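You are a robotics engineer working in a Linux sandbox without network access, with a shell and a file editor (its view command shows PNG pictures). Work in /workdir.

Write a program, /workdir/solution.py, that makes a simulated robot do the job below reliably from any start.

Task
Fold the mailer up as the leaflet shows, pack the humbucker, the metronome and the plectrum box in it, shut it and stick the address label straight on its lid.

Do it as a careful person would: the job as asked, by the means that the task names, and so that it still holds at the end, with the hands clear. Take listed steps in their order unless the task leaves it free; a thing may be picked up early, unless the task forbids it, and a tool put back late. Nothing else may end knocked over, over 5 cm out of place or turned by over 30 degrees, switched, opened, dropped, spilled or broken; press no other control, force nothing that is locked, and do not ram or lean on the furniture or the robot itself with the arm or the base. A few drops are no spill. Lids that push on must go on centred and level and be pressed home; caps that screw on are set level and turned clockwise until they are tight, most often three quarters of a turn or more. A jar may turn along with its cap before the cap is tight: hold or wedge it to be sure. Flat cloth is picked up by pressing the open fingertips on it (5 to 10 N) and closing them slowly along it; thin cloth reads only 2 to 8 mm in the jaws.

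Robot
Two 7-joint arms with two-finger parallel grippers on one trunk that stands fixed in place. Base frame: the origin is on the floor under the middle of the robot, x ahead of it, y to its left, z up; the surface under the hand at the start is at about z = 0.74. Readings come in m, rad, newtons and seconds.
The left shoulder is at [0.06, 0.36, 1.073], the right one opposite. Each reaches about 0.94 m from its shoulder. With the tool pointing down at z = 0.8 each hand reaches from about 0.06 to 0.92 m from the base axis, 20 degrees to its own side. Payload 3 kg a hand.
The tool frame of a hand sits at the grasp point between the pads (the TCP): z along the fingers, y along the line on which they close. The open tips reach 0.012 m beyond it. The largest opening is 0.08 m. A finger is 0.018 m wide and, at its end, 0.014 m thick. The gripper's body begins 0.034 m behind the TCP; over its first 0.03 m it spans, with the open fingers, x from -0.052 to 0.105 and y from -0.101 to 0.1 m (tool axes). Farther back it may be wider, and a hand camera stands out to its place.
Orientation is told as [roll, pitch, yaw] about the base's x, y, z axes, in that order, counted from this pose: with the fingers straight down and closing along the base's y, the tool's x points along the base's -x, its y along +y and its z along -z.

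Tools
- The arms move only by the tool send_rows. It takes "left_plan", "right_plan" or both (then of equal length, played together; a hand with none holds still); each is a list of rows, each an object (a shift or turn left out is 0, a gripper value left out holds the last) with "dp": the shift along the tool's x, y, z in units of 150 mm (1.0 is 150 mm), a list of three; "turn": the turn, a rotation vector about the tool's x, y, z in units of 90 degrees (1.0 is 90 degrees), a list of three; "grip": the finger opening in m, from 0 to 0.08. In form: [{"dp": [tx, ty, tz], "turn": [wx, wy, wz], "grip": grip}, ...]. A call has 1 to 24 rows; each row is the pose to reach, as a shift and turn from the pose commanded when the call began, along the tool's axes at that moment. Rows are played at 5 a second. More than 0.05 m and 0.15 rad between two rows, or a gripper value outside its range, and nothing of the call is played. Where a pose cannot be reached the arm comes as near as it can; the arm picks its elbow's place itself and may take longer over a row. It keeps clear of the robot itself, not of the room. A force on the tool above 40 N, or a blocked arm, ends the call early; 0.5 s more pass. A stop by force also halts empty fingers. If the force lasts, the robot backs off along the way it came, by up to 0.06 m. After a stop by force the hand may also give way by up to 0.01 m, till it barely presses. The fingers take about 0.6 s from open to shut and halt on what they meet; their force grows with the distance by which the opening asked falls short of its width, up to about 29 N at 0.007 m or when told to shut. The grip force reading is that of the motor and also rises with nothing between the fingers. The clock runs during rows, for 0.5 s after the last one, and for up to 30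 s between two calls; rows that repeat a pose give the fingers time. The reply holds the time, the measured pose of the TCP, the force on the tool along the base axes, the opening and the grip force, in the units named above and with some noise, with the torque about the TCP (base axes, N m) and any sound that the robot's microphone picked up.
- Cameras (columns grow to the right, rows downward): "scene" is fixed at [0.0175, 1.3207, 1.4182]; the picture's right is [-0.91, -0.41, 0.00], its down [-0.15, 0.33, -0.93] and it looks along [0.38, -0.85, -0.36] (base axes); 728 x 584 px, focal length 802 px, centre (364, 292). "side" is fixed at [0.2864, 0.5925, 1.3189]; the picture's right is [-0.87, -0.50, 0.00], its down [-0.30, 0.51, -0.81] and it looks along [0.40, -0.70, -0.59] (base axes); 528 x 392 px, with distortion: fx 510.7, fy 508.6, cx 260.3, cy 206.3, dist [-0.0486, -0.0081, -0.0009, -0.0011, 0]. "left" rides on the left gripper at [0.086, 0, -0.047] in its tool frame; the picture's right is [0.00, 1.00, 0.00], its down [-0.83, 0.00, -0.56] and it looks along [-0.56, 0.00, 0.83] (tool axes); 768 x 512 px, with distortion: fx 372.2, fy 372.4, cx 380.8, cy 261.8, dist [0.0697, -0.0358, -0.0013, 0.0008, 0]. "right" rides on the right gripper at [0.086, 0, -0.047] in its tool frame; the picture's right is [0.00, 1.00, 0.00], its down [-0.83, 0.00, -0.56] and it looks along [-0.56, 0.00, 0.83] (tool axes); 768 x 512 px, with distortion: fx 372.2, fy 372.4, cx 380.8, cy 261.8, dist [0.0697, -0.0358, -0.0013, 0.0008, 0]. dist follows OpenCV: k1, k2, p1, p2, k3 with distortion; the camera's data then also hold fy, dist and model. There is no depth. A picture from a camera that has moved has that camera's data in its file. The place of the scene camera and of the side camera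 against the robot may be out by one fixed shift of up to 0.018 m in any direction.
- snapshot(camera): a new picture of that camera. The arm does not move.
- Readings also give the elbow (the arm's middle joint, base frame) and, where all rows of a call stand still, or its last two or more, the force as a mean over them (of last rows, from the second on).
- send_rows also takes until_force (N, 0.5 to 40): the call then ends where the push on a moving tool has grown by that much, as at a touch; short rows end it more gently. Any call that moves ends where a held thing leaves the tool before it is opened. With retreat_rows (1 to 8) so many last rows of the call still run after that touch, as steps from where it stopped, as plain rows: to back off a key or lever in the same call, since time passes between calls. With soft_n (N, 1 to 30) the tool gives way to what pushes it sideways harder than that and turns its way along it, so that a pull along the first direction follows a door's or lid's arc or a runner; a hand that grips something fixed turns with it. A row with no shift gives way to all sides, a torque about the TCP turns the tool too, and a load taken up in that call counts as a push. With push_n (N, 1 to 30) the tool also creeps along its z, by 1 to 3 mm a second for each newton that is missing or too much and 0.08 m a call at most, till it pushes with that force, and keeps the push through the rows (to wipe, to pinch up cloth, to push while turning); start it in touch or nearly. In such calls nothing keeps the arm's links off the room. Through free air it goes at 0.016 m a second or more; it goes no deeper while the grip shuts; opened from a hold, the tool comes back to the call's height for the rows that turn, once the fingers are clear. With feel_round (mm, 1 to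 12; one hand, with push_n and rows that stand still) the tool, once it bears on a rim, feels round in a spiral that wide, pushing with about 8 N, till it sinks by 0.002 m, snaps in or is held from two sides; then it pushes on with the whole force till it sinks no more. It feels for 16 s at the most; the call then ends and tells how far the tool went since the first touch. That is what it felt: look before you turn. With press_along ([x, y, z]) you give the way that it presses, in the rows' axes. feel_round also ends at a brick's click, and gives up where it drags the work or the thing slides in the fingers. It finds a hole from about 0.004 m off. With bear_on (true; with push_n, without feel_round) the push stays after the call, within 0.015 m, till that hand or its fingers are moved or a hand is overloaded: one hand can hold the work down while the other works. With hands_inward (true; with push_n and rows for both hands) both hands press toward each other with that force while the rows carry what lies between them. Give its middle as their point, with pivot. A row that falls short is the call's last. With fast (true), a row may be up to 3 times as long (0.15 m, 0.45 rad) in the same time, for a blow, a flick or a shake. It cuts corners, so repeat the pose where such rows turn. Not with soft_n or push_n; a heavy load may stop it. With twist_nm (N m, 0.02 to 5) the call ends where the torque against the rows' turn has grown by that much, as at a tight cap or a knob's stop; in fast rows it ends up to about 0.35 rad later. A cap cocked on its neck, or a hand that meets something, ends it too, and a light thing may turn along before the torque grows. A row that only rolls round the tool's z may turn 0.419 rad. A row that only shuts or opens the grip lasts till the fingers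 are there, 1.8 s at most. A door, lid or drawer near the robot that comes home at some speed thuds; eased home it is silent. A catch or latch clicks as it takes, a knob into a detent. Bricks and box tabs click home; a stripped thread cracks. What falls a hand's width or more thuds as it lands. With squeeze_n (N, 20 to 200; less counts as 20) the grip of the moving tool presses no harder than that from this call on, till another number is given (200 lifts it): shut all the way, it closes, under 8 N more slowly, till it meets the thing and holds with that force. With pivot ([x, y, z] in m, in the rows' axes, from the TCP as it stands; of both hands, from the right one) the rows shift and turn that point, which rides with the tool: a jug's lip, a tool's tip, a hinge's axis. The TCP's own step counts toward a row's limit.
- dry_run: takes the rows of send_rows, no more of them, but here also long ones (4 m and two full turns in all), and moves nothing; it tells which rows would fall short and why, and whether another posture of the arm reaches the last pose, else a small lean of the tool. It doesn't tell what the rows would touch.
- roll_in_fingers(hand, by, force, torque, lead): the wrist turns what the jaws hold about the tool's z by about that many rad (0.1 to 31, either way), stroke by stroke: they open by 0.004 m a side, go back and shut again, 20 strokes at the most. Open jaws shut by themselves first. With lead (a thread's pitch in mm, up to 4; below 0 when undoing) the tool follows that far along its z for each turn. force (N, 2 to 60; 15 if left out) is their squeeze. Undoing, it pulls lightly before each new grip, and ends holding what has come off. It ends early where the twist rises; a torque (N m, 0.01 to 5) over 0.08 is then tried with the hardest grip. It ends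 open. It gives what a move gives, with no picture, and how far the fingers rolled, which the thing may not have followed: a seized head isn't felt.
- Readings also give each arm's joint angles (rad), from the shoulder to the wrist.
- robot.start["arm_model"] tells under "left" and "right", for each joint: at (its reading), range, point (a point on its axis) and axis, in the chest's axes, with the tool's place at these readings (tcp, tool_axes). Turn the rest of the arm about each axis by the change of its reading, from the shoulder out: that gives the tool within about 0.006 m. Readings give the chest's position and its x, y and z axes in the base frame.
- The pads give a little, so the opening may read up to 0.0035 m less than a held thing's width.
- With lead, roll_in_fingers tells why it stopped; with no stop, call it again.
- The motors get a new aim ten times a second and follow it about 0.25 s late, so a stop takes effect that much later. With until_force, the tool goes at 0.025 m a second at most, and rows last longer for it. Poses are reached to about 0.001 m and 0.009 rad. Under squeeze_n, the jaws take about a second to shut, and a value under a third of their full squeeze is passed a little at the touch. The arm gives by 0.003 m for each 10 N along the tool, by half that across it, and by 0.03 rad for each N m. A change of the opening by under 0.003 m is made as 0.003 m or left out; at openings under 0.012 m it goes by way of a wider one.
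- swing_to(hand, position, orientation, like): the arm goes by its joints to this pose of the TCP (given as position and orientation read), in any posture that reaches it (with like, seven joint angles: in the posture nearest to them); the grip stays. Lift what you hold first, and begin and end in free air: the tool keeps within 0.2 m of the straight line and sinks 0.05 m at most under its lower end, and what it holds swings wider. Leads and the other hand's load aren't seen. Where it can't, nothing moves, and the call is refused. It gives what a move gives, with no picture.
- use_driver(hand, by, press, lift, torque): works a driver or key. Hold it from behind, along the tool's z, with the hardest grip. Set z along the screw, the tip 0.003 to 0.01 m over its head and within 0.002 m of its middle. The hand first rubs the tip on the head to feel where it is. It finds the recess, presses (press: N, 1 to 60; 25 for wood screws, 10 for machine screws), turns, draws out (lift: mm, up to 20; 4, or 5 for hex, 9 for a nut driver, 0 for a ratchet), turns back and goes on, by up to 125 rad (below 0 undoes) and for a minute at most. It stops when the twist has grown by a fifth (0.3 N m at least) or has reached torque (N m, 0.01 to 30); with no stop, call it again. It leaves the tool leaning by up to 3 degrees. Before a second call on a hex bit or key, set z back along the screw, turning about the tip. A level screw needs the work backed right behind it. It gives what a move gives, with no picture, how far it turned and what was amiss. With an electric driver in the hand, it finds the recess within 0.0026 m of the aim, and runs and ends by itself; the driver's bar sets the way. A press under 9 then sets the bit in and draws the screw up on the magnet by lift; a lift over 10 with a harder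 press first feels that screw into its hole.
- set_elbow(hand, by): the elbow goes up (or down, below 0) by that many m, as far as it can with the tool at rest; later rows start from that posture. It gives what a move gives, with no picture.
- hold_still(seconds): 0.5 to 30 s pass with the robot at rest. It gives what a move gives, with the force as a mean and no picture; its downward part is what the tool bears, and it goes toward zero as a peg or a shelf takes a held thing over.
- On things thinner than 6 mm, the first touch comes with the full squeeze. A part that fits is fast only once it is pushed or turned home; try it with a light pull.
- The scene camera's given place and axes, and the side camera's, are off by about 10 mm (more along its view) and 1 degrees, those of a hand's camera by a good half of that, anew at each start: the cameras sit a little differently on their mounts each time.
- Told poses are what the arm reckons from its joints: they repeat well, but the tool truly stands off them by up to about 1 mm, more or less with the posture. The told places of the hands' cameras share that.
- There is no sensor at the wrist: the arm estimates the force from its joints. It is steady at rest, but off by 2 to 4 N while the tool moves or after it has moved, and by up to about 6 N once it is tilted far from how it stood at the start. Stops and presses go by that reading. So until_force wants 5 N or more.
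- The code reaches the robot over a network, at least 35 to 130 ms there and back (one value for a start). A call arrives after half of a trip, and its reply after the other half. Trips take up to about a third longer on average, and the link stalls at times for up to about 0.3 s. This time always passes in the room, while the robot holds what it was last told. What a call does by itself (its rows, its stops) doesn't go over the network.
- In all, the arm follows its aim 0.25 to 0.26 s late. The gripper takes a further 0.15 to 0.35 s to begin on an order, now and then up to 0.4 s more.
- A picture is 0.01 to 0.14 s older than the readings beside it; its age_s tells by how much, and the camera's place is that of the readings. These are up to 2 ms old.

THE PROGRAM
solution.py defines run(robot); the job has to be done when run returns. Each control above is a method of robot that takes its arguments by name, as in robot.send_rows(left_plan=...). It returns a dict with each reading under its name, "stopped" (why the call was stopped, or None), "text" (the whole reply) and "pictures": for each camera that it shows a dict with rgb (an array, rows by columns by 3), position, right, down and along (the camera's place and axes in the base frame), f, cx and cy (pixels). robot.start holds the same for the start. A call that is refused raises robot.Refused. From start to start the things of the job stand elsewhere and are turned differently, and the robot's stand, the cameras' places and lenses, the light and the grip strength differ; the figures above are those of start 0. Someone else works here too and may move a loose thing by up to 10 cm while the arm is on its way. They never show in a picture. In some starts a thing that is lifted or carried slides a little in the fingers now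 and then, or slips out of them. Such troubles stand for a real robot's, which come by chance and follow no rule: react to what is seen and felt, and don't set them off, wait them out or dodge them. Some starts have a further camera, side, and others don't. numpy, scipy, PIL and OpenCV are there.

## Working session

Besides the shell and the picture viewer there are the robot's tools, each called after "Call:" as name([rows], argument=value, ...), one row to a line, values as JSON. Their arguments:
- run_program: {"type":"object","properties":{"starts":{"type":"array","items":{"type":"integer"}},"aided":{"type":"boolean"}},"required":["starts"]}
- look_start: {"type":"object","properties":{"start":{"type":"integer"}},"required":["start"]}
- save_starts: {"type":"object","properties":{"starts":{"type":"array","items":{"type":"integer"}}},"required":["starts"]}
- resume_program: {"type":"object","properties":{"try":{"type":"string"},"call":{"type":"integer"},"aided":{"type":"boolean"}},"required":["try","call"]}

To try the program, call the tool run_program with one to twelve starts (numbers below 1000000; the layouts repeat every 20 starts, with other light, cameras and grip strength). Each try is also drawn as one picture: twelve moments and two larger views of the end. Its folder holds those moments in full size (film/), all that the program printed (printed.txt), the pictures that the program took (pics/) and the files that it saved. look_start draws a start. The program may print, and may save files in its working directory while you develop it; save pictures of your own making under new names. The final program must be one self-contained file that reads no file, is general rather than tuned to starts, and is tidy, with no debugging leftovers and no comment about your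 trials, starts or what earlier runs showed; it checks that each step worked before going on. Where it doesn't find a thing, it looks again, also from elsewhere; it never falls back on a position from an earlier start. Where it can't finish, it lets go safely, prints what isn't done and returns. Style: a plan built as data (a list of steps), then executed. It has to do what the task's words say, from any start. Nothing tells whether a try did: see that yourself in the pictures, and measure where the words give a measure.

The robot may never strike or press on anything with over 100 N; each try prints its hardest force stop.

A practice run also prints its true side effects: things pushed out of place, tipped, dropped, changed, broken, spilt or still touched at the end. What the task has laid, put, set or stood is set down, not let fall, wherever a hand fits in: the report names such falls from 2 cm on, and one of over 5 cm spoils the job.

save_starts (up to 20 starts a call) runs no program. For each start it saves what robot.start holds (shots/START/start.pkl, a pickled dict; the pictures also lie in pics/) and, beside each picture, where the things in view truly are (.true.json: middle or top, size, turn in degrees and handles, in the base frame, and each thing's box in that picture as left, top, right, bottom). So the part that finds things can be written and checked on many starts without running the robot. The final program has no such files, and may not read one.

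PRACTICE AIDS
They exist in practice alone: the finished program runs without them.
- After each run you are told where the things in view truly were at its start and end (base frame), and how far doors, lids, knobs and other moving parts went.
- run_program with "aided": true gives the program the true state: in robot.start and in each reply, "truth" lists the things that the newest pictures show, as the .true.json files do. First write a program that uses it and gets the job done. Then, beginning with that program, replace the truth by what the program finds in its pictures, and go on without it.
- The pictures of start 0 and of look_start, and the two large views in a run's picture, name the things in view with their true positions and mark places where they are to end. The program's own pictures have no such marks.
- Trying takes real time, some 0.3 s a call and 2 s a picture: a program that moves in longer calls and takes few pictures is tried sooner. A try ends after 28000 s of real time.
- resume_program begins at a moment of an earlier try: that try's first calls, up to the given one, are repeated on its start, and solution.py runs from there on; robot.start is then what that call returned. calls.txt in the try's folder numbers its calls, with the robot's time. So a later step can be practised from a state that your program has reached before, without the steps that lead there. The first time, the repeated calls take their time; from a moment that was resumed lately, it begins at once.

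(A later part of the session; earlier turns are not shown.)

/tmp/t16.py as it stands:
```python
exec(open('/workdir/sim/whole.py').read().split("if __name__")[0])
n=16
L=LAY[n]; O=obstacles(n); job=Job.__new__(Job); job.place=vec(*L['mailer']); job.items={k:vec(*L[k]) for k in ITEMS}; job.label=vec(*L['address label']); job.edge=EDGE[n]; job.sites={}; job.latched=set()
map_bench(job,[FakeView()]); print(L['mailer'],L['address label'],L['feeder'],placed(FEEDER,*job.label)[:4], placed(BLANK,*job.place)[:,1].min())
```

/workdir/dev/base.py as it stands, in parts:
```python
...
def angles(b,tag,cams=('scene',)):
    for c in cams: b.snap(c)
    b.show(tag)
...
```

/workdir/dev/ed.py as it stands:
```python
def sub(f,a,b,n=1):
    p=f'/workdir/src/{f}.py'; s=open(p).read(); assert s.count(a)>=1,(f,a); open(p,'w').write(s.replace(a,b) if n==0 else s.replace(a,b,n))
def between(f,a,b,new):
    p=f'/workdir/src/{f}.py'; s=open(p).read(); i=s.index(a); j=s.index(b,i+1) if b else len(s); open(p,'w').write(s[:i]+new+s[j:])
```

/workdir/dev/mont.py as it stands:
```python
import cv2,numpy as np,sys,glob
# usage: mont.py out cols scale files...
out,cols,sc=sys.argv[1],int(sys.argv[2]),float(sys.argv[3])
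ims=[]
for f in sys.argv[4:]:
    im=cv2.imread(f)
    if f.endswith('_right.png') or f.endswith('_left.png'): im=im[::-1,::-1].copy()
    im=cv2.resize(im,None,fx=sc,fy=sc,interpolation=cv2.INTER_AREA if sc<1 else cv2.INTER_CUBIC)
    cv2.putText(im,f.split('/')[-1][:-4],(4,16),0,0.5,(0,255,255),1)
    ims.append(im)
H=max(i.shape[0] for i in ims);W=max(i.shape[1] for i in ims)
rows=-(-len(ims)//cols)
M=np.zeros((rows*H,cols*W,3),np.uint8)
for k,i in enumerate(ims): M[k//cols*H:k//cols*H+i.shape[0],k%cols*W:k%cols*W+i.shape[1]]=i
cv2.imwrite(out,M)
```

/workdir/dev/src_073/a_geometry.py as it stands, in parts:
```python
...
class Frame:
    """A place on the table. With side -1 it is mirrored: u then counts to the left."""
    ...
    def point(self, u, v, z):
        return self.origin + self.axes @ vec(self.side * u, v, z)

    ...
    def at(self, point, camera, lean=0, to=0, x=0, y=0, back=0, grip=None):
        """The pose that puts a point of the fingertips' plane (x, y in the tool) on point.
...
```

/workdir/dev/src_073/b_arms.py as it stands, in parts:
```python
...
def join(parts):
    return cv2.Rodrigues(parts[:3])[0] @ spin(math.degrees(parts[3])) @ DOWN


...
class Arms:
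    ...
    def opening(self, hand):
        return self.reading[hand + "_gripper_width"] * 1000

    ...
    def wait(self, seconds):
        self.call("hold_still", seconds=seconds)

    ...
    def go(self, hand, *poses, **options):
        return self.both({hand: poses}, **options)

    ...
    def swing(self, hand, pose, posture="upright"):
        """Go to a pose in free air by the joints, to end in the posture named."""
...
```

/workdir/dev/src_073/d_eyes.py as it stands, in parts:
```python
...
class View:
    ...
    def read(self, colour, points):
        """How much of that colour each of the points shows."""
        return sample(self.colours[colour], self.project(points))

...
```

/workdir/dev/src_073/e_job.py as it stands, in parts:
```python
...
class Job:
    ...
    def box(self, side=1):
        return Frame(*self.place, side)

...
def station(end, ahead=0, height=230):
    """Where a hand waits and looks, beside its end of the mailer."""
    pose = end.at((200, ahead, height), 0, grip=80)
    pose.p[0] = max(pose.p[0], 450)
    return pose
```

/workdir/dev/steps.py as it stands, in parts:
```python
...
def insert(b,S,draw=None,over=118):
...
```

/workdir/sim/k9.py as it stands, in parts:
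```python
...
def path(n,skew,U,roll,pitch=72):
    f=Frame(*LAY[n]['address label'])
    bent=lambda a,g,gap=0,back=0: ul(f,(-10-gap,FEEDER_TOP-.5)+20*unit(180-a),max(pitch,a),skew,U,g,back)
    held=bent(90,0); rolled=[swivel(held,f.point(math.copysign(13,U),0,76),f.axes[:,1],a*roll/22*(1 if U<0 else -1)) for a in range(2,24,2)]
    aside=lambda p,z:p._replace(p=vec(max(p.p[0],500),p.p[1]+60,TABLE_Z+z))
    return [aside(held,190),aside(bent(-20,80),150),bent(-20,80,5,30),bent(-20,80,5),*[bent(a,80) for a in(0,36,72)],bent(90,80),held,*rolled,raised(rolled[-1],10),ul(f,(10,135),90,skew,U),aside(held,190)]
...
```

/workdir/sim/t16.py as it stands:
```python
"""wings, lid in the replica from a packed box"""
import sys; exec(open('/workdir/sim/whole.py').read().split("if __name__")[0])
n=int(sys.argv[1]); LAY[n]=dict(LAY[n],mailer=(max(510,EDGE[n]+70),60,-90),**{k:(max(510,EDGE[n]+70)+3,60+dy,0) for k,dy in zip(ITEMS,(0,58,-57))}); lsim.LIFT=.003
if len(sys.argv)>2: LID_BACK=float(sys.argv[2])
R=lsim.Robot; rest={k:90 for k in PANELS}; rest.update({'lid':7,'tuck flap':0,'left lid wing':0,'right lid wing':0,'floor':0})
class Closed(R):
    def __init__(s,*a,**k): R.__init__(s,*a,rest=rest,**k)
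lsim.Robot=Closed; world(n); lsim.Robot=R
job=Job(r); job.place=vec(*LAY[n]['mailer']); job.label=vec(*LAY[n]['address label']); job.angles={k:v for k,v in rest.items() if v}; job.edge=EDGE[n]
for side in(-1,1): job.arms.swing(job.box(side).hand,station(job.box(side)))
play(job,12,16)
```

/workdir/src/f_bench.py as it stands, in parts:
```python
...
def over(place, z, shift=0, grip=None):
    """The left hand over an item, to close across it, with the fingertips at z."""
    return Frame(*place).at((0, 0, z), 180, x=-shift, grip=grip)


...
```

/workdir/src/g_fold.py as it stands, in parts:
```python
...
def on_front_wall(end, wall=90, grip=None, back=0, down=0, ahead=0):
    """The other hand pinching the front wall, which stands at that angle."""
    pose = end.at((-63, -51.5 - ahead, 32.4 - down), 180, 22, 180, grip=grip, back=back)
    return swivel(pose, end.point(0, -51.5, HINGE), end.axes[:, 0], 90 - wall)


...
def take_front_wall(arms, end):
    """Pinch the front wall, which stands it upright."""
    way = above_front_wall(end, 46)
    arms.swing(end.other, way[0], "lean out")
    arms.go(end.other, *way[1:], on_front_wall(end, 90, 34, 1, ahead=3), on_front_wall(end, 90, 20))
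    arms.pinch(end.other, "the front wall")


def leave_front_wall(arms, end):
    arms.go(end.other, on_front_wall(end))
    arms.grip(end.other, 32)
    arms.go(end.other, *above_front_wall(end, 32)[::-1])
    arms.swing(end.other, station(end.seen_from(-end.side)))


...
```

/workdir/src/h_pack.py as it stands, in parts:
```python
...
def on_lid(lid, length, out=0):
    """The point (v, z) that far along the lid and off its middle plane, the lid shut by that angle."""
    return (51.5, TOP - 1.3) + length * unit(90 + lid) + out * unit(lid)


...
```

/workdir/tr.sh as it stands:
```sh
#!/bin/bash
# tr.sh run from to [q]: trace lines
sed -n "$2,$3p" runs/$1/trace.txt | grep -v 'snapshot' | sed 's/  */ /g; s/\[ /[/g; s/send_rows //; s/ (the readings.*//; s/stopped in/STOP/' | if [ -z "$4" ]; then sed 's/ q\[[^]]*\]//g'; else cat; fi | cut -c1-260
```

```bash
cd /workdir; ./tr.sh 074_start50 466 473; echo; ./tr.sh 074_start27 57 64; ./tr.sh 074_start27 72 100 | grep pick | grep -v sight; echo; ./tr.sh 074_start38 160 166; echo;  ./tr.sh 074_start21 292 300; echo; ./tr.sh 074_start50 121 127
```

```text
466 pack t=721.6 L p[507.8 58. 764.6] F[-0.9 0.2 1.7] w37.8 R p[570.6 -141.7 1092.5] F[0.5 -1.1 -0.2] w80.0 STOP row 12 (left hand): the force on the tool changed by as much as was asked; the commanded pose now lies on the row's line, as far along as the tool 
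467 pack/grip t=722.7 L p[507.8 58. 764.6] F[-0.8 0.3 2.6] w43.8 R p[570.6 -141.7 1092.5] F[0.5 -1.3 -0.1] w80.0 
468 pack t=723.5 L p[508.2 58. 784. ] F[-1.2 -0.7 0.8] w43.8 R p[570.7 -141.9 1092.4] F[0. -1.5 0.5] w80.0 
469 pack/gather t=724.8 L p[507.9 57.4 777.2] F[-0.7 0.2 0.9] w79.8 R p[570.5 -141.7 1092.5] F[0. -1.1 0.1] w80.0 
470 pack/gather t=726.6 L p[507.8 57.4 773. ] F[-2.5 1.2 6.8] w79.9 R p[570.4 -141.7 1092.6] F[0. -1.1 0.5] w80.0 
471 pack/gather t=727.5 L p[508. 57.1 773. ] F[-2. 0.6 1.8] w71.8 R p[570.6 -141.8 1092.5] F[0.4 -1.2 0.8] w80.0 STOP row 3 (left hand): the force on the tool passed its limit at 40 N
472 back_off t=728.8 L p[508.1 56.9 776. ] F[-1.1 1.4 0.2] w79.8 R p[570.6 -141.7 1092.5] F[0. -1.2 0.8] w80.0 
473 back_off t=732.5 L p[507.2 56.9 1000.5] F[0.4 1.5 0.2] w79.8 R p[570.6 -141.8 1092.5] F[0.3 -1.3 0.5] w80.0 

57 make_room/pick/grip t=72.4 L p[603.8 298.9 768.4] F[-0.1 -3.6 1.7] w79.9 R p[559.8 -190.2 1041.9] F[1. 0.4 1.9] w79.9 
58 make_room/pick t=73.8 L p[603.9 301.1 919.4] F[0.7 0.5 1. ] w79.9 R p[560. -190.1 1041.8] F[0.9 -0.1 1.8] w79.9 
59 make_room/pick/sight/views_from/travel t=74.6 L p[610.2 315.4 922.2] F[-1.4 0.6 1.6] w79.9 R p[560. -190.3 1041.8] F[1.1 0.1 1.5] w79.9 
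60 hold_still make_room/pick/sight/views_from/wait t=75.8 L p[609.9 315.5 922.5] F[-0.9 0.9 2. ] w79.9 R p[559.8 -190.1 1041.9] F[0.9 0.3 1.5] w79.9 
62 make_room/pick t=77.5 L p[603.7 299.8 788.4] F[-0.8 0.5 2.9] w79.9 R p[559.6 -190.1 1042.1] F[0.9 -0.9 1. ] w79.9 
63 make_room/pick t=79.6 L p[603.4 299.9 770.8] F[-1.2 -0.2 1.5] w79.9 R p[559.9 -190.2 1041.9] F[1. -0.8 0.6] w79.9 STOP row 8 (left hand): the force on the tool passed its limit at 40 N
64 back_off t=80.4 L p[603.1 300.1 773.1] F[-1.1 0.5 0.6] w79.9 R p[559.9 -190.1 1041.9] F[1. -0.8 0.6] w79.9 
77 make_room/pick t=100.8 L p[479.2 239.9 1042. ] F[-0.9 1.2 1.5] w79.9 R p[479.8 -239.3 1042. ] F[1.5 -0.8 1.3] w79.9 
81 make_room/pick t=105.3 L p[604. 298.8 788.6] F[-0.7 0.4 1.3] w79.9 R p[479.4 -239.4 1042.1] F[1.8 -0.8 1.6] w79.9 
82 make_room/pick t=107.8 L p[604.2 298.3 765.7] F[-1.1 0.2 2.5] w79.9 R p[479.4 -239.4 1041.6] F[2.2 -0.6 1.4] w79.9 STOP row 9 (left hand): the force on the tool changed by as much as was asked; the commanded pose now lies on the row's line, as far along as 
83 make_room/pick/grip t=108.7 L p[604. 298.5 765.9] F[-0.6 -1.7 2. ] w79.9 R p[479.4 -239.4 1041.7] F[2.2 -0.7 1.5] w79.9 
84 make_room/pick t=110.1 L p[604. 300. 920.] F[1.2 1. 0.8] w79.9 R p[479.6 -239.4 1041.5] F[1.9 -0.5 1. ] w79.9 
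88 make_room/pick t=113.8 L p[603.6 299.8 789.1] F[1.1 -1.1 1.1] w79.9 R p[479.2 -239.5 1042.1] F[0.2 0. 1.3] w79.9 
89 make_room/pick t=116.2 L p[603.1 298.6 766.1] F[-0.9 -0.3 -1.4] w79.9 R p[479.7 -239.4 1041.7] F[0.5 0.4 0.9] w79.9 STOP row 9 (left hand): the force on the tool changed by as much as was asked; the commanded pose now lies on the row's line, as far along as
90 make_room/pick/grip t=117.0 L p[603.3 299.2 768.1] F[0.2 -1.7 -0.9] w79.9 R p[479.6 -239.4 1041.8] F[0.3 0.4 1.2] w79.9 
91 make_room/pick t=118.5 L p[603.5 301.3 921.2] F[-1.1 0.8 0.7] w79.9 R p[479.7 -239.3 1041.8] F[1.2 0.5 0.9] w79.9 
95 make_room/pick t=122.2 L p[604.6 299.6 790.4] F[0.2 -0.7 1.2] w79.9 R p[479.3 -239.5 1042.1] F[0.8 0.1 1.7] w79.9 
96 make_room/pick t=124.7 L p[604.2 298.9 768.1] F[-0.2 0.5 3.2] w79.9 R p[479.5 -239.5 1042. ] F[1.6 -0.1 1.4] w79.9 STOP row 9 (left hand): the force on the tool changed by as much as was asked; the commanded pose now lies on the row's line, as far along as 
97 make_room/pick/grip t=125.5 L p[603.9 298.9 768.4] F[-0.3 -0.8 2.1] w79.9 R p[479.5 -239.5 1042. ] F[1.5 0. 1.4] w79.9 
98 make_room/pick t=127.0 L p[604.2 301.2 919.6] F[0.7 0.8 0.3] w79.9 R p[479.7 -239.3 1041.9] F[2.3 -0.5 1. ] w79.9 

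160 fold_back_wall/bear t=242.7 L p[321.5 215.9 760.6] F[0.8 -0.2 -1.5] w68.3 R p[450. -159.4 981.5] F[-2.4 0.9 1.7] w80.1 
161 fold_back_wall/bear t=244.0 L p[321.6 215.6 756.1] F[3.5 -2.2 24.9] w68.3 R p[449.8 -160. 981.5] F[-1.1 2.2 1.9] w80.1 
162 fold_back_wall/bear t=245.3 L p[321.6 215.6 756. ] F[3.7 -2.7 30.2] w68.3 R p[449.7 -160. 981.5] F[-1.1 2.2 1.9] w80.1 
163 fold_back_wall t=250.6 L p[321.6 215.6 756. ] F[3.7 -2.9 28.8] w68.3 R p[521.2 -8.2 867.2] F[-3.1 0.6 2.2] w80.1 
164 fold_back_wall t=252.7 L p[318.3 215.7 756.4] F[-8.4 -5.2 28.5] w68.3 R p[385. -10.8 950.5] F[-2.9 1.3 1. ] w80.1 STOP row 8 (left hand): the force on the tool passed its limit at 40 N
165 back_off t=253.9 L p[319.2 216.4 759.2] F[-1.4 -1.2 0.5] w80.1 R p[385.4 -11.8 950.3] F[-2.4 1. 1.7] w80.1 
166 back_off t=257.9 L p[319.2 227.1 999.5] F[-0.7 -0.6 -1.6] w80.1 R p[385.8 -11.3 950.1] F[-1.7 1. 2.2] w80.1 

292 fold_end/lock_end/roll_side_wall t=499.5 L p[469.6 188.5 783.5] F[-1.9 0.3 13.6] w2.9 R p[498. 35.2 795. ] F[-1.6 -0.7 1.8] w38.5 
293 fold_end/lock_end/roll_side_wall t=500.5 L p[469.6 188.5 783.4] F[-1.8 -0.2 13.4] w2.9 R p[499.8 35.1 783.6] F[-0.3 -0.1 3.5] w28.1 
294 fold_end/lock_end/roll_side_wall t=501.8 L p[469.6 188.2 783.3] F[-1.9 0.3 13.2] w2.9 R p[499.8 30.4 774.7] F[-1. 2.5 3. ] w21.2 
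295 fold_end/lock_end t=504.9 L p[469.4 185.7 783.4] F[-1.1 -1.7 0. ] w2.9 R p[499.1 23.9 773.4] F[-0.1 2.3 -0.2] w13.0 STOP row 10 (right hand): the held thing left the tool; the commanded pose is now the measured one
296 fold_end/lock_end t=505.9 L p[469.3 185.7 783.3] F[-2.1 -5.4 13.9] w2.9 R p[498.8 23.7 774.6] F[-0.7 5.3 -2.3] w13.0 
297 fold_end/lock_end t=507.9 L p[469.6 186.6 783.3] F[-1.6 -3.5 13.6] w2.9 R p[501.3 25.2 765.6] F[-1.6 -3.4 9.2] w13.0 
298 fold_end/lock_end t=509.6 L p[469.7 187.1 783.5] F[-0.5 -2. -1.3] w2.9 R p[501.4 24.6 764. ] F[-0.5 1.2 0.2] w11.9 STOP row 4 (right hand): the force on the tool passed its limit at 40 N
299 back_off t=510.9 L p[469.8 186.6 785.8] F[-1.2 -0.6 -1.2] w48.2 R p[501.8 24.1 763.8] F[-0.5 -0.2 -0.2] w11.5 
300 back_off t=514.7 L p[469.3 210.1 1000.2] F[-0.6 -1.1 1. ] w48.2 R p[501.8 24.2 763.7] F[-0.4 0.4 -1.2] w11.9 

122 lay_out_blank/move t=152.1 L p[703.4 80.7 755.7] F[-0.6 -1. 2.9] w5.5 R p[399.8 -126.9 755.2] F[0.2 -0.7 0.1] w4.2 
123 lay_out_blank/move t=153.2 L p[703.5 80.9 753.6] F[-0.8 -1.2 2.1] w5.5 R p[399.8 -127. 753.2] F[0.9 -0.6 0.1] w4.2 
124 lay_out_blank/move t=160.0 L p[587.6 144.2 753.9] F[-0.6 2. 0.3] w4.7 R p[437.6 -180.1 752.7] F[-0.3 -4.6 0.1] w3.4 STOP row 18 (right hand): the force on the tool changed by as much as was asked; the commanded pose now lies on the row's line, as far along
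125 lay_out_blank/move t=161.5 L p[593. 141. 871.6] F[-0.7 -0.4 -0.2] w5.5 R p[431.8 -175.3 872.1] F[-0.3 -0.3 0.9] w4.2 heard: thud
126 swing_to lay_out_blank/look/views_from/travel/swing t=164.2 L p[512.5 183.1 982.2] F[-0.6 1.4 0.3] w5.5 R p[431.7 -174.9 872. ] F[-1.2 0.1 0.4] w4.2 
127 hold_still lay_out_blank/look/views_from/travel/swing/wait t=165.2 L p[512.6 183.2 981.9] F[-0.5 1.3 0.4] w5.5 R p[431.7 -175. 872. ] F[-1.2 0. 0.3] w4.2 
```

```bash
cd /workdir; cat > /tmp/e2.py <<'EOF'
exec(open('dev/ed.py').read())
between('h_pack','LID_BACK = ','def on_lid(','''# The way of the front finger's pad round a wing's crease: u, its distance ahead of the lid, its height, the opening.
WING_WAY = [(150, -34, 105, 24), (118, -30, 100, 24), (118, -14, 100, 24), (117, -2, 100, 28), (113, 9, 100, 36),
            (106, 18, 100, 46), (98, 24, 102, 52), (89, 28, 104, 52), (80, 30, 106, 46), (72, 29, 108, 36),
            (65, 26, 110, 29), (60, 21, 110, 23), (57, 16, 110, 17.5), (56, 12.5, 110, 14)]


def fold_wing(job, side):
    """One hand holds the box by its front wall; the other leads the wing round and squeezes it against the lid."""
    arms, end = job.arms, job.box(side)
    hold = Frame(*end.point(60, 0, 0)[:2], end.yaw, side)
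    way = [end.at((u, 51.5 - ahead, z), 180, 82, y=-grip / 2, grip=grip) for u, ahead, z, grip in WING_WAY]
    outside = end.at((200, 30, 190), 180, 82, grip=24)
    arms.go(end.hand, station(end), step=45)
    take_front_wall(arms, hold)
    arms.go(end.other, on_front_wall(hold, down=5))
    arms.swing(end.hand, outside, "lean out")
    arms.go(end.hand, *way[:2])
    arms.go(end.hand, *way[2:], step=5)
    arms.wait(6)
    arms.go(end.hand, *way[:5:-1], step=5)
    arms.go(end.hand, end.at((150, 27, 110), 180, 82, y=-26), outside)
    arms.swing(end.hand, station(end))
    leave_front_wall(arms, hold)
    job.angles.update({end.hand + " lid wing": 94, "lid": 2})


''')
EOF
python3 /tmp/e2.py; sed -i 's/^if len(sys.argv)>2: LID_BACK.*//' sim/t16.py; python3 sim/t16.py 2 2>&1 | cut -c1-400 > /tmp/o1 & 
cd /workdir; ls runs/074_start27/pics | tail -8; python3 dev/mont.py /tmp/m.png 2 1 runs/074_start27/film/03*.png $(ls runs/074_start27/pics/*left.png | tail -1); ls runs/074_start27/film; cat sim/kin.py | head -60; wait; cat /tmp/o1
```

```text
145_left.json
145_left.png
153_left.json
153_left.png
161_left.json
161_left.png
169_left.json
169_left.png
00_0s.png
01_18s.png
02_28s.png
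03_45s.png
04_63s.png
05_80s.png
06_95s.png
07_114s.png
08_134s.png
09_159s.png
10_178s.png
11_202s.png
import pickle, numpy as np
from scipy.spatial.transform import Rotation as Rot
_st=pickle.load(open('/workdir/shots/1/start.pkl','rb')); CHEST=np.array([0,0,1.073])
M={h:{k:np.array(v,float) for k,v in _st['arm_model'][h].items()} for h in('left','right')}
def rod(w):
    a=np.linalg.norm(w)
    if a<1e-12: return np.eye(3)
    k=w/a; K=np.array([[0,-k[2],k[1]],[k[2],0,-k[0]],[-k[1],k[0],0]]); return np.eye(3)+np.sin(a)*K+(1-np.cos(a))*K@K
def fk(h,q):
    m=M[h]; R=np.eye(3); t=CHEST.copy(); P=[];A=[]
    for i in range(7):
        p=R@m['point'][i]+t; a=R@m['axis'][i]; a=a/np.linalg.norm(a); P.append(p);A.append(a)
        Q=rod(a*(q[i]-m['at'][i])); R=Q@R; t=Q@(t-p)+p
    return R@m['tcp']+t,R@m['tool_axes'].T,np.array(P),np.array(A)
def jac(h,q):
    p,R,P,A=fk(h,q); return p,R,np.vstack([np.cross(A,p-P).T,A.T])
def ik(h,q,p,R,n=12):
    q=np.array(q,float); lo,hi=M[h]['range'].T
    for _ in range(n):
        p0,R0,J=jac(h,q); e=np.r_[p-p0,Rot.from_matrix(R@R0.T).as_rotvec()]
        if np.abs(e).max()<1e-4: break
        dq=J.T@np.linalg.solve(J@J.T+1e-4*np.eye(6),e); s=((q+dq<lo)|(q+dq>hi))
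        if s.any(): J[:,s]=0; dq=J.T@np.linalg.solve(J@J.T+1e-4*np.eye(6),e)
        q=np.clip(q+dq*min(1,.3/np.abs(dq).max()),lo,hi)
    return q,np.abs(e).max()
def balls(h,q):
    p,R,P,A=fk(h,q); z=R[:,2]; f=p-.1034*z; u=(P[3]-P[4]); u=A[4]*np.sign(A[4]@u); w=-A[5]; o=P[6]-P[5]; o-=z*(o@z)
    B=[('w',f-z*t,.046) for t in(.02,.06,.1,.145)]+[('l6',P[5]+w*t,.048) for t in(-.01,.0)]+[('l6',P[5]+o*.5,.048)]
    B+=[('bulge',P[5]-w*t,.05) for t in(.05,.08)]+[('bulge',P[5]-w*a+u*t,r) for a,t,r in((.09,.05,.04),(.085,.1,.037),(.06,.15,.04),(.02,.2,.055),(0,.25,.06),(0,.31,.06))]+[('elbow',P[3],.08)]
    B+=[('hand',p+R@np.array([0,y,-.066]),.036) for y in(-.068,-.034,0,.034,.068)]+[('cam',p+R@np.array([.094,0,-.058]),.02)]
    return [b[0] for b in B],np.array([b[1] for b in B]),np.array([b[2] for b in B])
def apart(ql,qr,names=False):
    n,a,ra=balls('left',ql); _,b,rb=balls('right',qr); D=np.linalg.norm(a[:,None]-b[None],axis=2)-ra[:,None]-rb[None]; D[-6:,-6:]=1
    i,j=np.unravel_index(D.argmin(),D.shape); return (round(float(D.min()),3),n[i],n[j]) if names else D.min()
def nearest(h,like,p,R):
    like=np.array(like,float); q,e=ik(h,like,p,R,60)
    for _ in range(40):
        J=jac(h,q)[2]; N=np.eye(7)-np.linalg.pinv(J)@J; d=N@(like-q)
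        if np.abs(d).max()<1e-3: break
        q,e=ik(h,q+.4*d,p,R)
    return q,e

def skel(ql,qr):
    out=[]
    for h,q in(('left',ql),('right',qr)):
        p,R,P,A=fk(h,q); z=R[:,2]; K=[P[3],P[4],p-.2104*z,p-.1034*z]
        out.append(np.vstack([np.linspace(a,b,6) for a,b in zip(K,K[1:])]))
    return np.linalg.norm(out[0][:,None]-out[1][None],axis=2).min()
== 12 fold the lid's left wing
    True t=36 [510.2  58.9 -90.6] fw90 bw91 l7 lfe90 lbe90 low90 lwt90 liw90 llw93 rfe90 rbe90 row90 rwt90 riw90 | [513.1  58.8  -0.7] [513.8 116.8  -0.7] [512.4   1.8  -0.7]
    !! watch lid+right:body 5.9
== 13 fold the lid's right wing
    True t=66 [510.4  60.2 -89.8] fw90 bw91 l7 lfe90 lbe90 low90 lwt90 liw90 llw93 rfe90 rbe90 row90 rwt90 riw90 rlw92 | [513.3  60.2   0.2] [513.1 118.2   0.2] [513.5   3.2   0.2]
    !! watch left:body+lid 5.8
== 14 crease the tuck flap
    True t=97 [510.5  60.2 -89.8] fw90 bw91 l7 tf24 lfe90 lbe90 low90 lwt90 liw90 llw93 rfe90 rbe90 row90 rwt90 riw90 rlw92 | [513.5  60.2   0.2] [513.2 118.2   0.2] [513.7   3.3   0.2]
== 15 fold the tuck flap
    True t=126 [510.6  60.2 -89.7] fw90 bw91 l7 tf46 lfe90 lbe90 low90 lwt90 liw90 llw93 rfe90 rbe90 row90 rwt90 riw90 rlw92 | [513.6  60.2   0.2] [513.3 118.2   0.2] [513.8   3.3   0.2]
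== 16 shut the lid
    True t=166 [511.8  60.1 -89.1] fw86 bw91 l89 tf89 lfe89 lbe90 low90 lwt90 liw90 llw93 rfe90 rbe90 row90 rwt90 riw90 rlw92 | [514.8  60.3   0.8] [513.9 118.1   0.8] [515.6   3.5   0.9]
```

View /tmp/m.png

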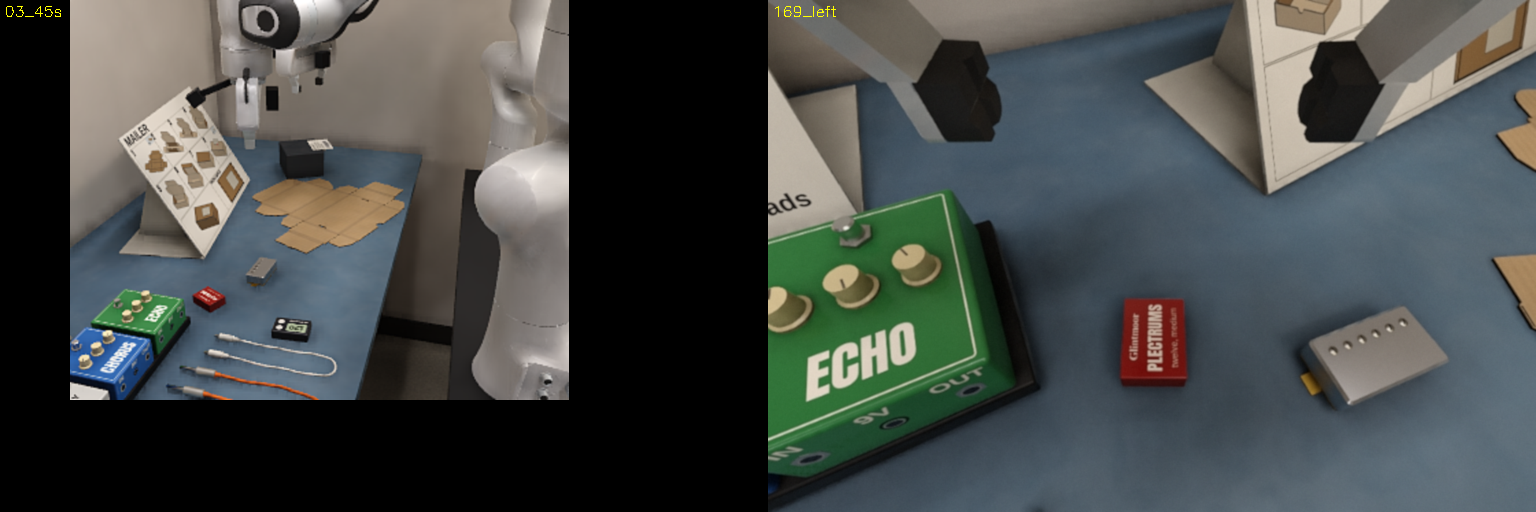

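```bash
cd /workdir; cat > /tmp/k1.py <<'EOF'
import sys,glob; sys.path.insert(0,'/workdir/sim'); import kin
exec(''.join(open(f).read() for f in sorted(glob.glob('/workdir/src/[a-j]_*.py'))))
print(kin.M['left']['range'].round(2).tolist())
for z in (9,36,80,130,170):
  for yaw in (-100,-13,60):
    out=[]
    for x in range(380,240,-10):
        pose=over((x,370,yaw),z); best=9
        for like in ([0.183,-0.244,0.133,2.532,0.042,0.855,0.281],[0.3,0.4,-0.3,2.8,0,.8,0],[-.5,.2,.6,2.9,0,.5,0],[1,.2,-1,2.9,0,.5,0]):
            q,e=kin.ik('left',like,pose.p/1000,pose.R,80); best=min(best,e)
        if best>1e-3: break
        out=[x,q.round(2)]
    print(z,yaw,out)
EOF
python3 /tmp/k1.py; ./tr.sh 074_start38 397 404 q; echo; ./tr.sh 074_start71 205 216 q; echo; ./tr.sh 074_start43 166 174 q
```

```text
[[-2.86, 2.86], [-1.73, 1.73], [-2.86, 2.86], [0.1, 3.04], [-2.86, 2.86], [-0.58, 3.12], [-3.65, 2.08]]
9 -100 [250, array([ 1.46,  0.44, -0.9 ,  3.02,  1.99,  0.37, -3.16])]
9 -13 [250, array([ 1.37,  0.4 , -0.84,  3.01,  2.  ,  0.32, -1.68])]
9 60 [250, array([ 1.38,  0.4 , -0.85,  3.01,  2.  ,  0.33, -0.4 ])]
36 -100 [250, array([-0.47,  0.1 , -0.04,  3.04, -1.88, -0.  , -0.37])]
36 -13 [250, array([ 0.15,  0.11,  0.24,  3.02,  1.93, -0.03, -1.77])]
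36 60 [250, array([ 0.35,  0.1 ,  0.05,  3.04,  1.88, -0.01, -0.43])]
80 -100 [320, array([-2.14,  0.78,  1.61,  3.02, -1.41,  0.79, -0.91])]
80 -13 [320, array([ 2.06,  0.79, -1.61,  3.02,  1.42,  0.8 , -1.14])]
80 60 [320, array([ 2.08,  0.64, -1.66,  3.03,  1.33,  0.66,  0.17])]
130 -100 [320, array([ 0.95, -1.58, -1.5 ,  3.03, -1.5 ,  1.59, -0.91])]
130 -13 [320, array([ 0.95, -1.56, -1.49,  3.03, -1.49,  1.57,  0.61])]
130 60 [320, array([ 1.39,  0.03, -1.4 ,  2.9 ,  0.15,  0.25,  0.9 ])]
170 -100 [310, array([ 0.96, -1.73, -1.34,  3.03, -1.36,  1.75, -0.9 ])]
170 -13 [310, array([ 0.96, -1.73, -1.34,  3.03, -1.36,  1.75,  0.62])]
170 60 [310, array([ 0.96, -1.73, -1.34,  3.03, -1.36,  1.75,  1.9 ])]
398 swing_to pack/travel/swing t=652.6 L p[489.5 260.8 951.9] F[0.7 0.6 -1.5] w80.1 q[0.41, -0.13, -0.19, 2.57, -0.04, 0.71, 0.24] R p[511.5 -139.7 982. ] F[-1.7 0.8 1.1] w80.1 q[0.98, -0.02, -0.53, 2.34, -0.01, 0.82, -1.11] 
399 hold_still pack/travel/swing/wait t=653.6 L p[489.6 260.8 951.9] F[0.7 0.6 -1.4] w80.1 q[0.41, -0.13, -0.19, 2.57, -0.04, 0.71, 0.23] R p[511.6 -139.7 982. ] F[-1.8 0.9 1. ] w80.1 q[0.98, -0.02, -0.53, 2.34, -0.01, 0.82, -1.11] 
400 pack/travel/swing t=654.4 L p[488.9 261.6 951.8] F[0.5 1. -1.3] w80.1 q[0.41, -0.14, -0.19, 2.57, -0.04, 0.7, 0.23] R p[511.6 -139.7 982. ] F[-1.8 0.9 0.9] w80.1 q[0.98, -0.02, -0.53, 2.34, -0.01, 0.82, -1.11] 
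401 pack t=655.3 L p[490. 321.6 952.1] F[-1.6 -2.7 -2.8] w80.1 q[0.41, -0.17, -0.33, 2.59, -0.08, 0.71, 0.12] R p[511.5 -139.6 982.1] F[-3.2 1.1 0.2] w80.1 q[0.98, -0.02, -0.53, 2.34, -0.01, 0.82, -1.11] 
402 pack/pick t=656.1 L p[490.1 321.5 952. ] F[-2. -2. -2.2] w80.1 q[0.41, -0.16, -0.33, 2.59, -0.08, 0.71, 0.12] R p[511.5 -139.4 982. ] F[-3. 1.2 -0.1] w80.1 q[0.98, -0.02, -0.53, 2.34, -0.01, 0.82, -1.11] 
403 pack/pick/sight/views_from/travel t=660.4 L p[309.3 368.9 922.8] F[-0.3 0.1 -1.7] w80.1 q[-1.03, -1.73, 1.33, 3.03, 1.35, 1.75, -1.15] R p[511.7 -139.5 981.9] F[-3.1 2.5 2.2] w80.1 q[0.98, -0.02, -0.53, 2.34, -0.01, 0.82, -1.11] left hand out of reach, app
404 back_off t=661.1 L p[309.7 368.7 926.2] F[0.4 -0.2 -2.2] w80.1 q[-1.03, -1.69, 1.31, 3.03, 1.32, 1.72, -1.14] R p[511.7 -139.4 981.8] F[-2.9 2.5 2.3] w80.1 q[0.98, -0.02, -0.53, 2.34, -0.01, 0.82, -1.11] 

205 fold_back_wall/swing t=312.9 L p[322.5 215.7 886.3] F[0.7 0.1 0.4] w68.0 q[0.05, -0.42, 0.57, 3.03, 0.82, 0.51, -1.71] R p[450.4 -160.1 981.8] F[1.5 0.4 -0.2] w79.6 q[0.46, -0.2, 0.02, 2.54, 0.0, 0.79, -1.1] 
206 fold_back_wall/bear t=314.5 L p[322.7 215.6 760.4] F[0.3 0.8 1.5] w68.0 q[0.13, 0.35, 0.53, 2.72, 1.85, -0.04, -2.8] R p[450.2 -159.8 981.9] F[0.9 -0.4 -1. ] w79.6 q[0.46, -0.2, 0.02, 2.54, 0.0, 0.79, -1.1] 
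207 fold_back_wall/bear t=315.9 L p[322.6 215.3 756.2] F[2.1 -0.2 26.2] w68.1 q[0.18, 0.37, 0.48, 2.7, 1.9, -0.03, -2.85] R p[450.1 -160.2 981.9] F[1.7 -0.5 -1. ] w79.6 q[0.46, -0.2, 0.02, 2.54, 0.0, 0.79, -1.1] 
208 fold_back_wall/bear t=317.1 L p[322.6 215.3 756.2] F[2.7 -0.9 27.6] w68.1 q[0.18, 0.37, 0.48, 2.7, 1.9, -0.03, -2.85] R p[450.1 -160.3 981.9] F[1.7 -0.4 -0.9] w79.6 q[0.46, -0.2, 0.02, 2.54, 0.0, 0.79, -1.1] 
209 fold_back_wall t=322.6 L p[322.5 215.3 756.1] F[3.1 -0.3 30.8] w68.1 q[0.18, 0.37, 0.47, 2.7, 1.9, -0.03, -2.85] R p[519.4 -11.9 868.4] F[2.8 0.2 -1.3] w79.7 q[0.52, 0.42, -0.06, 2.17, 1.45, 0.94, -0.89] 
210 fold_back_wall t=325.8 L p[320.9 215.9 755.9] F[-3.6 1.5 30. ] w68.3 q[0.18, 0.37, 0.48, 2.71, 1.88, -0.03, -2.85] R p[228.9 -12.1 872.9] F[4.8 1.1 1.1] w79.3 q[0.74, -0.05, 0.21, 2.85, 2.11, 0.76, -1.21] 
211 hold_still fold_back_wall/wait t=351.4 L p[321. 215.9 755.9] F[-3.1 1. 28.5] w68.3 q[0.18, 0.37, 0.48, 2.71, 1.89, -0.03, -2.85] R p[228.9 -12.3 873. ] F[4.2 0. 0.8] w79.6 q[0.74, -0.05, 0.21, 2.85, 2.1, 0.76, -1.2] 
212 fold_back_wall t=355.5 L p[321.1 215.9 755.9] F[-1.5 -0.5 29. ] w68.3 q[0.19, 0.36, 0.47, 2.71, 1.89, -0.03, -2.85] R p[452.3 -117.7 1000.1] F[3.2 1.3 -1.4] w79.6 q[0.39, -0.12, -0.12, 2.52, 1.18, 1.06, -0.71] 
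213 fold_back_wall/unbear t=356.4 L p[322.1 215.9 774.7] F[0.3 0.7 -1.4] w68.0 q[0.04, 0.27, 0.64, 2.82, 1.54, -0.02, -2.47] R p[452.7 -117.6 999.6] F[3.2 0.1 -0.1] w79.6 q[0.39, -0.12, -0.12, 2.52, 1.18, 1.06, -0.71] 
214 hold_still fold_back_wall/unbear/wait t=357.5 L p[322.4 215.9 775.3] F[0.2 0.8 -1.4] w68.0 q[0.04, 0.27, 0.64, 2.82, 1.55, -0.02, -2.48] R p[452.6 -117.5 999.8] F[3.7 -0.8 -0.8] w79.6 q[0.39, -0.12, -0.12, 2.52, 1.18, 1.06, -0.71] 
215 fold_back_wall/unbear t=359.1 L p[323.2 214.5 896.6] F[-0.4 1.1 -0.5] w68.0 q[0.03, -0.48, 0.58, 3.03, 0.81, 0.57, -1.69] R p[452.5 -117.2 999.5] F[3.4 -0.3 0.4] w79.6 q[0.39, -0.12, -0.12, 2.52, 1.18, 1.06, -0.71] 
216 look/views_from/travel t=360.6 L p[450.8 238.2 982. ] F[-0.1 1.8 0.9] w80.0 q[-0.34, -0.35, 0.65, 2.62, 0.29, 0.82, -1.49] R p[452.5 -117.2 999.8] F[1.1 1. -1.1] w79.6 q[0.39, -0.12, -0.12, 2.52, 1.18, 1.06, -0.71] 

166 fold_back_wall/bear t=255.2 L p[373. 216.9 756.3] F[-1.3 -0.5 21.2] w68.4 q[0.43, 0.34, 0.16, 2.69, 1.42, 0.09, -2.41] R p[450.3 -159.5 982. ] F[1.8 -2.4 -0.4] w79.9 q[0.5, -0.2, -0.03, 2.55, -0.01, 0.79, -1.09] 
167 fold_back_wall/bear t=256.4 L p[373. 216.9 756.2] F[-0.8 -0.8 29.2] w68.4 q[0.43, 0.34, 0.16, 2.69, 1.42, 0.09, -2.4] R p[450.3 -159.5 982.1] F[1.8 -2.3 -0.6] w79.9 q[0.5, -0.2, -0.03, 2.55, -0.01, 0.79, -1.09] 
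168 fold_back_wall t=261.9 L p[372.9 216.9 756.2] F[-0.2 0.2 28.5] w68.4 q[0.43, 0.34, 0.16, 2.69, 1.42, 0.09, -2.41] R p[572.7 -9.4 867.6] F[2. -4.9 -3.2] w79.9 q[0.46, 0.53, -0.06, 1.99, 1.37, 0.98, -0.81] 
169 fold_back_wall t=265.1 L p[372.9 216.8 756.2] F[-0.6 -0.9 28.6] w68.4 q[0.43, 0.34, 0.16, 2.69, 1.42, 0.09, -2.41] R p[282.3 -12.7 871.6] F[3.5 -2.5 0.9] w79.5 q[0.65, 0.03, 0.16, 2.75, 1.92, 0.78, -1.16] 
170 hold_still fold_back_wall/wait t=290.8 L p[372.9 216.9 756.2] F[-0.8 -0.6 28.5] w68.4 q[0.43, 0.34, 0.16, 2.69, 1.42, 0.09, -2.41] R p[282.3 -12.9 872.1] F[3.1 -3.4 0.6] w79.9 q[0.65, 0.03, 0.16, 2.75, 1.92, 0.78, -1.16] 
171 fold_back_wall t=294.9 L p[372.9 216.9 756.2] F[-1.4 -0.5 29.2] w68.4 q[0.43, 0.34, 0.16, 2.69, 1.42, 0.09, -2.41] R p[505.4 -114.7 1000.2] F[0.2 -3.1 -2.4] w79.9 q[0.34, 0.03, -0.1, 2.35, 1.15, 1.11, -0.7] 
172 fold_back_wall/unbear t=295.8 L p[372.8 216.9 773.2] F[-0.1 0.7 -3.6] w68.4 q[0.46, 0.26, 0.13, 2.75, 1.28, 0.12, -2.26] R p[506.2 -114.5 999.6] F[0.9 -5.3 -2.2] w79.9 q[0.34, 0.03, -0.1, 2.35, 1.15, 1.11, -0.7] 
173 hold_still fold_back_wall/unbear/wait t=296.9 L p[372.8 216.7 773.5] F[0.6 1.1 -2.5] w68.4 q[0.45, 0.26, 0.13, 2.75, 1.28, 0.12, -2.26] R p[506.1 -114.5 999.8] F[0. -4.9 -1.5] w79.9 q[0.34, 0.03, -0.1, 2.35, 1.15, 1.11, -0.7] 
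174 fold_back_wall/unbear t=298.5 L p[374. 217.5 896.8] F[0.2 1.1 -0.4] w68.4 q[0.42, -0.27, -0.01, 2.92, 0.37, 0.45, -1.46] R p[506.4 -114.7 999.7] F[-0.9 -3.7 -2.8] w79.9 q[0.34, 0.03, -0.1, 2.35, 1.15, 1.11, -0.7] 
```

```bash
cd /workdir; ./tr.sh 074_start43 225 262 | cut -c1-170; ls runs/074_start71/film runs/074_start38/film; python3 dev/mont.py /tmp/m.png 3 1 runs/074_start71/film/03*.png runs/074_start38/film/0[345]*.png
```

```text
225 swing_to fold_end/lock_end/square_up/leave_front_wall/swing t=393.6 L p[480. 106.7 764.2] F[-0.2 -1.3 7. ] w14.1 R p[499.9 -184.9 982.5] F[-0.9 -2.1 -1. ] w31.8 
226 hold_still fold_end/lock_end/square_up/leave_front_wall/swing/wait t=394.7 L p[480.1 106.8 764.2] F[-0.3 -0.9 7.4] w14.1 R p[499.6 -184.9 982.1] F[-1.1 -2.3 -1.2] w31
227 fold_end/lock_end/square_up/leave_front_wall/swing t=396.1 L p[480.1 106.8 764.2] F[-0.2 -0.9 7.5] w14.1 R p[500.2 -184.8 982.2] F[0. -2. -0.8] w79.9 
228 fold_end/lock_end/square_up t=401.3 L p[480.1 107. 763.9] F[0.4 -1.2 4.7] w17.4 R p[603.8 -12.6 942.1] F[-0.5 -6. -2.3] w79.9 
229 fold_end/lock_end/square_up t=403.5 L p[480.1 106.9 763.7] F[0.4 -1.4 4.4] w17.4 R p[533.7 -12.4 950.6] F[-0.7 -2.8 -2.3] w79.9 
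230 fold_end/lock_end/square_up t=404.8 L p[480. 110.3 763.8] F[-2.3 -1. 6.6] w8.9 R p[533.7 -12.4 950.3] F[-0.9 -2.4 -1.9] w79.9 
231 fold_end/lock_end/square_up t=406.0 L p[480.1 110.3 763.8] F[-3.5 -0.6 15. ] w8.9 R p[533.6 -12.5 950.4] F[-1.1 -3. -1.7] w79.9 
232 fold_end/lock_end/square_up t=410.8 L p[480.5 110.1 763.8] F[-3. 1.3 16.1] w8.9 R p[500.5 -185.9 982.3] F[-0.4 -3.8 -1.7] w79.9 
233 swing_to fold_end/lock_end/square_up/take_front_wall/swing t=412.6 L p[480.6 110.1 763.7] F[-3. 1.4 17.1] w8.9 R p[416.4 -86. 927.4] F[0.5 -2.8 -1.4] w79.9 
234 hold_still fold_end/lock_end/square_up/take_front_wall/swing/wait t=413.8 L p[480.6 110.1 763.7] F[-2.8 0.9 15.4] w8.9 R p[416.6 -85.9 927.5] F[0.4 -2.7 -1.5] w79.9 
235 fold_end/lock_end/square_up/take_front_wall/swing t=415.1 L p[480.7 110.1 763.7] F[-2.2 1. 15.6] w8.9 R p[416.3 -87.1 926.2] F[-1. -3.1 -1.5] w45.9 
236 fold_end/lock_end/square_up/take_front_wall t=417.6 L p[481. 110. 763.7] F[-2.3 0.4 16.5] w8.9 R p[447.8 -53.4 782.8] F[-3. -4.1 0.7] w20.0 
237 fold_end/lock_end/square_up/take_front_wall/pinch/grip t=418.9 L p[481. 109.9 763.7] F[-1.4 0.1 15.7] w8.9 R p[448.8 -53.6 783. ] F[1.9 -3.5 -1.2] w3.0 
238 fold_end/lock_end/square_up t=419.9 L p[481. 109.8 763.7] F[-1.8 -1. 16.5] w8.9 R p[450. -53.3 783. ] F[1.7 -2.2 1.9] w3.0 
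239 fold_end/lock_end t=421.1 L p[481. 109.3 763.6] F[-0.7 2.8 14.5] w11.8 R p[450.3 -53.3 782.9] F[3. -1. 4.] w3.0 
240 fold_end/lock_end t=422.4 L p[481.1 108.9 763.5] F[-3.1 3.4 19.9] w11.8 R p[450.2 -53.3 782.9] F[3.3 -0.9 3.1] w3.0 
241 fold_end/lock_end t=423.6 L p[481.3 108.7 763.8] F[-4.4 5.1 24.9] w11.8 R p[450.2 -53.3 782.9] F[3.3 -1.1 3.8] w3.0 
242 fold_end/lock_end t=425.2 L p[480.9 109.4 763.8] F[1.2 0. 4.8] w11.8 R p[450.2 -53.4 782.8] F[1.9 -0.9 4.4] w3.0 
243 fold_end/lock_end t=426.5 L p[480.4 109.8 764. ] F[1.3 -1.6 5.4] w8.9 R p[450.1 -53.5 782.9] F[2.8 -2.2 5.4] w3.0 
244 fold_end/lock_end t=427.9 L p[480.4 109.7 763.8] F[-0.2 -2.8 12.5] w9.2 R p[450.1 -53.5 782.9] F[2.8 -2.1 4.9] w3.0 
245 fold_end/lock_end t=429.1 L p[480.6 109.2 763.8] F[-4.9 2.2 16. ] w12.2 R p[450. -53.5 782.9] F[3.6 -2. 3.8] w3.0 
246 fold_end/lock_end t=430.6 L p[480.7 109. 763.7] F[-4.2 3.3 21.9] w12.2 R p[450. -53.5 782.9] F[3.5 -2.1 4.4] w3.0 
247 fold_end/lock_end t=431.8 L p[480.8 108.9 763.6] F[-5.9 4.5 27. ] w12.2 R p[450. -53.6 782.9] F[3.8 -1.9 4.3] w3.0 
248 fold_end/lock_end t=433.1 L p[481.1 108.8 763.6] F[-7.9 5.7 32.5] w12.2 R p[449.9 -53.6 782.9] F[3.7 -2.1 4. ] w3.0 
249 fold_end/lock_end t=435.1 L p[480.3 160.2 866.4] F[-0.1 -1.5 -0.4] w30.0 R p[449.7 -53.3 782.8] F[1.1 -3.5 5.5] w3.0 
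250 swing_to fold_end/lock_end/swing t=438.2 L p[499.5 214.9 981.9] F[0.2 0.6 -0.8] w30.0 R p[449.6 -53.4 782.8] F[-0.1 -3.8 6.3] w3.0 
251 hold_still fold_end/lock_end/swing/wait t=439.3 L p[499.6 214.8 981.9] F[0.3 0.6 -0.9] w30.0 R p[449.6 -53.4 782.8] F[0. -3.6 5.6] w3.0 
252 fold_end/lock_end/swing t=440.6 L p[500.4 214.9 981.9] F[-1.3 -0.3 -0.4] w79.9 R p[449.6 -53.4 782.8] F[-0.7 -3.6 5.9] w3.0 
253 fold_end/leave_front_wall t=441.5 L p[500.5 215. 981.8] F[-1.4 -0.5 -0.3] w79.9 R p[448. -53.6 783. ] F[0.8 -4.4 -1.1] w3.0 
254 fold_end/leave_front_wall/grip t=442.7 L p[500.5 215. 981.8] F[-1.4 -0.5 -0.3] w79.9 R p[448.1 -53.6 783. ] F[0.7 -4.5 -1.2] w31.8 
255 fold_end/leave_front_wall t=444.5 L p[500.5 215.1 981.7] F[-1.4 -0.4 -0.9] w79.9 R p[416.8 -86.7 925.9] F[0.5 -4.1 0. ] w31.8 
256 swing_to fold_end/leave_front_wall/swing t=446.5 L p[500.6 215.1 981.7] F[-1.7 -0.4 0. ] w79.9 R p[500.2 -185.6 982.2] F[-0.1 -0.3 -0.3] w31.8 
257 hold_still fold_end/leave_front_wall/swing/wait t=447.6 L p[500.6 215.1 981.7] F[-1.7 -0.3 0.2] w79.9 R p[499.9 -185.2 982.2] F[-0.3 -0.2 -0.3] w31.8 
258 fold_end/leave_front_wall/swing t=449.0 L p[500.6 215.2 981.7] F[-1.6 0.1 0.1] w79.9 R p[500.2 -184.9 982. ] F[0.2 -2.3 0. ] w79.9 
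259 look/views_from/travel t=449.8 L p[500.6 215.2 981.7] F[-1.5 0. 0.2] w79.9 R p[500.2 -184.9 982. ] F[0.2 -2.3 0. ] w79.9 
260 look/views_from/travel t=450.7 L p[500.6 215.2 981.7] F[-1.6 0.1 0.3] w79.9 R p[500.2 -184.9 982. ] F[0.1 -2.2 0. ] w79.9 
261 hold_still look/views_from/wait t=451.9 L p[500.6 215.2 981.7] F[-1.7 0. 0.2] w79.9 R p[500.2 -184.9 982. ] F[0.1 -2.3 0. ] w79.9 
runs/074_start38/film:
00_0s.png
01_24s.png
02_61s.png
03_85s.png
04_125s.png
05_163s.png
06_234s.png
07_298s.png
08_428s.png
09_532s.png
10_696s.png
11_764s.png

runs/074_start71/film:
00_0s.png
01_34s.png
02_85s.png
03_122s.png
04_169s.png
05_264s.png
06_392s.png
07_609s.png
08_713s.png
09_834s.png
10_1027s.png
11_1147s.png
```

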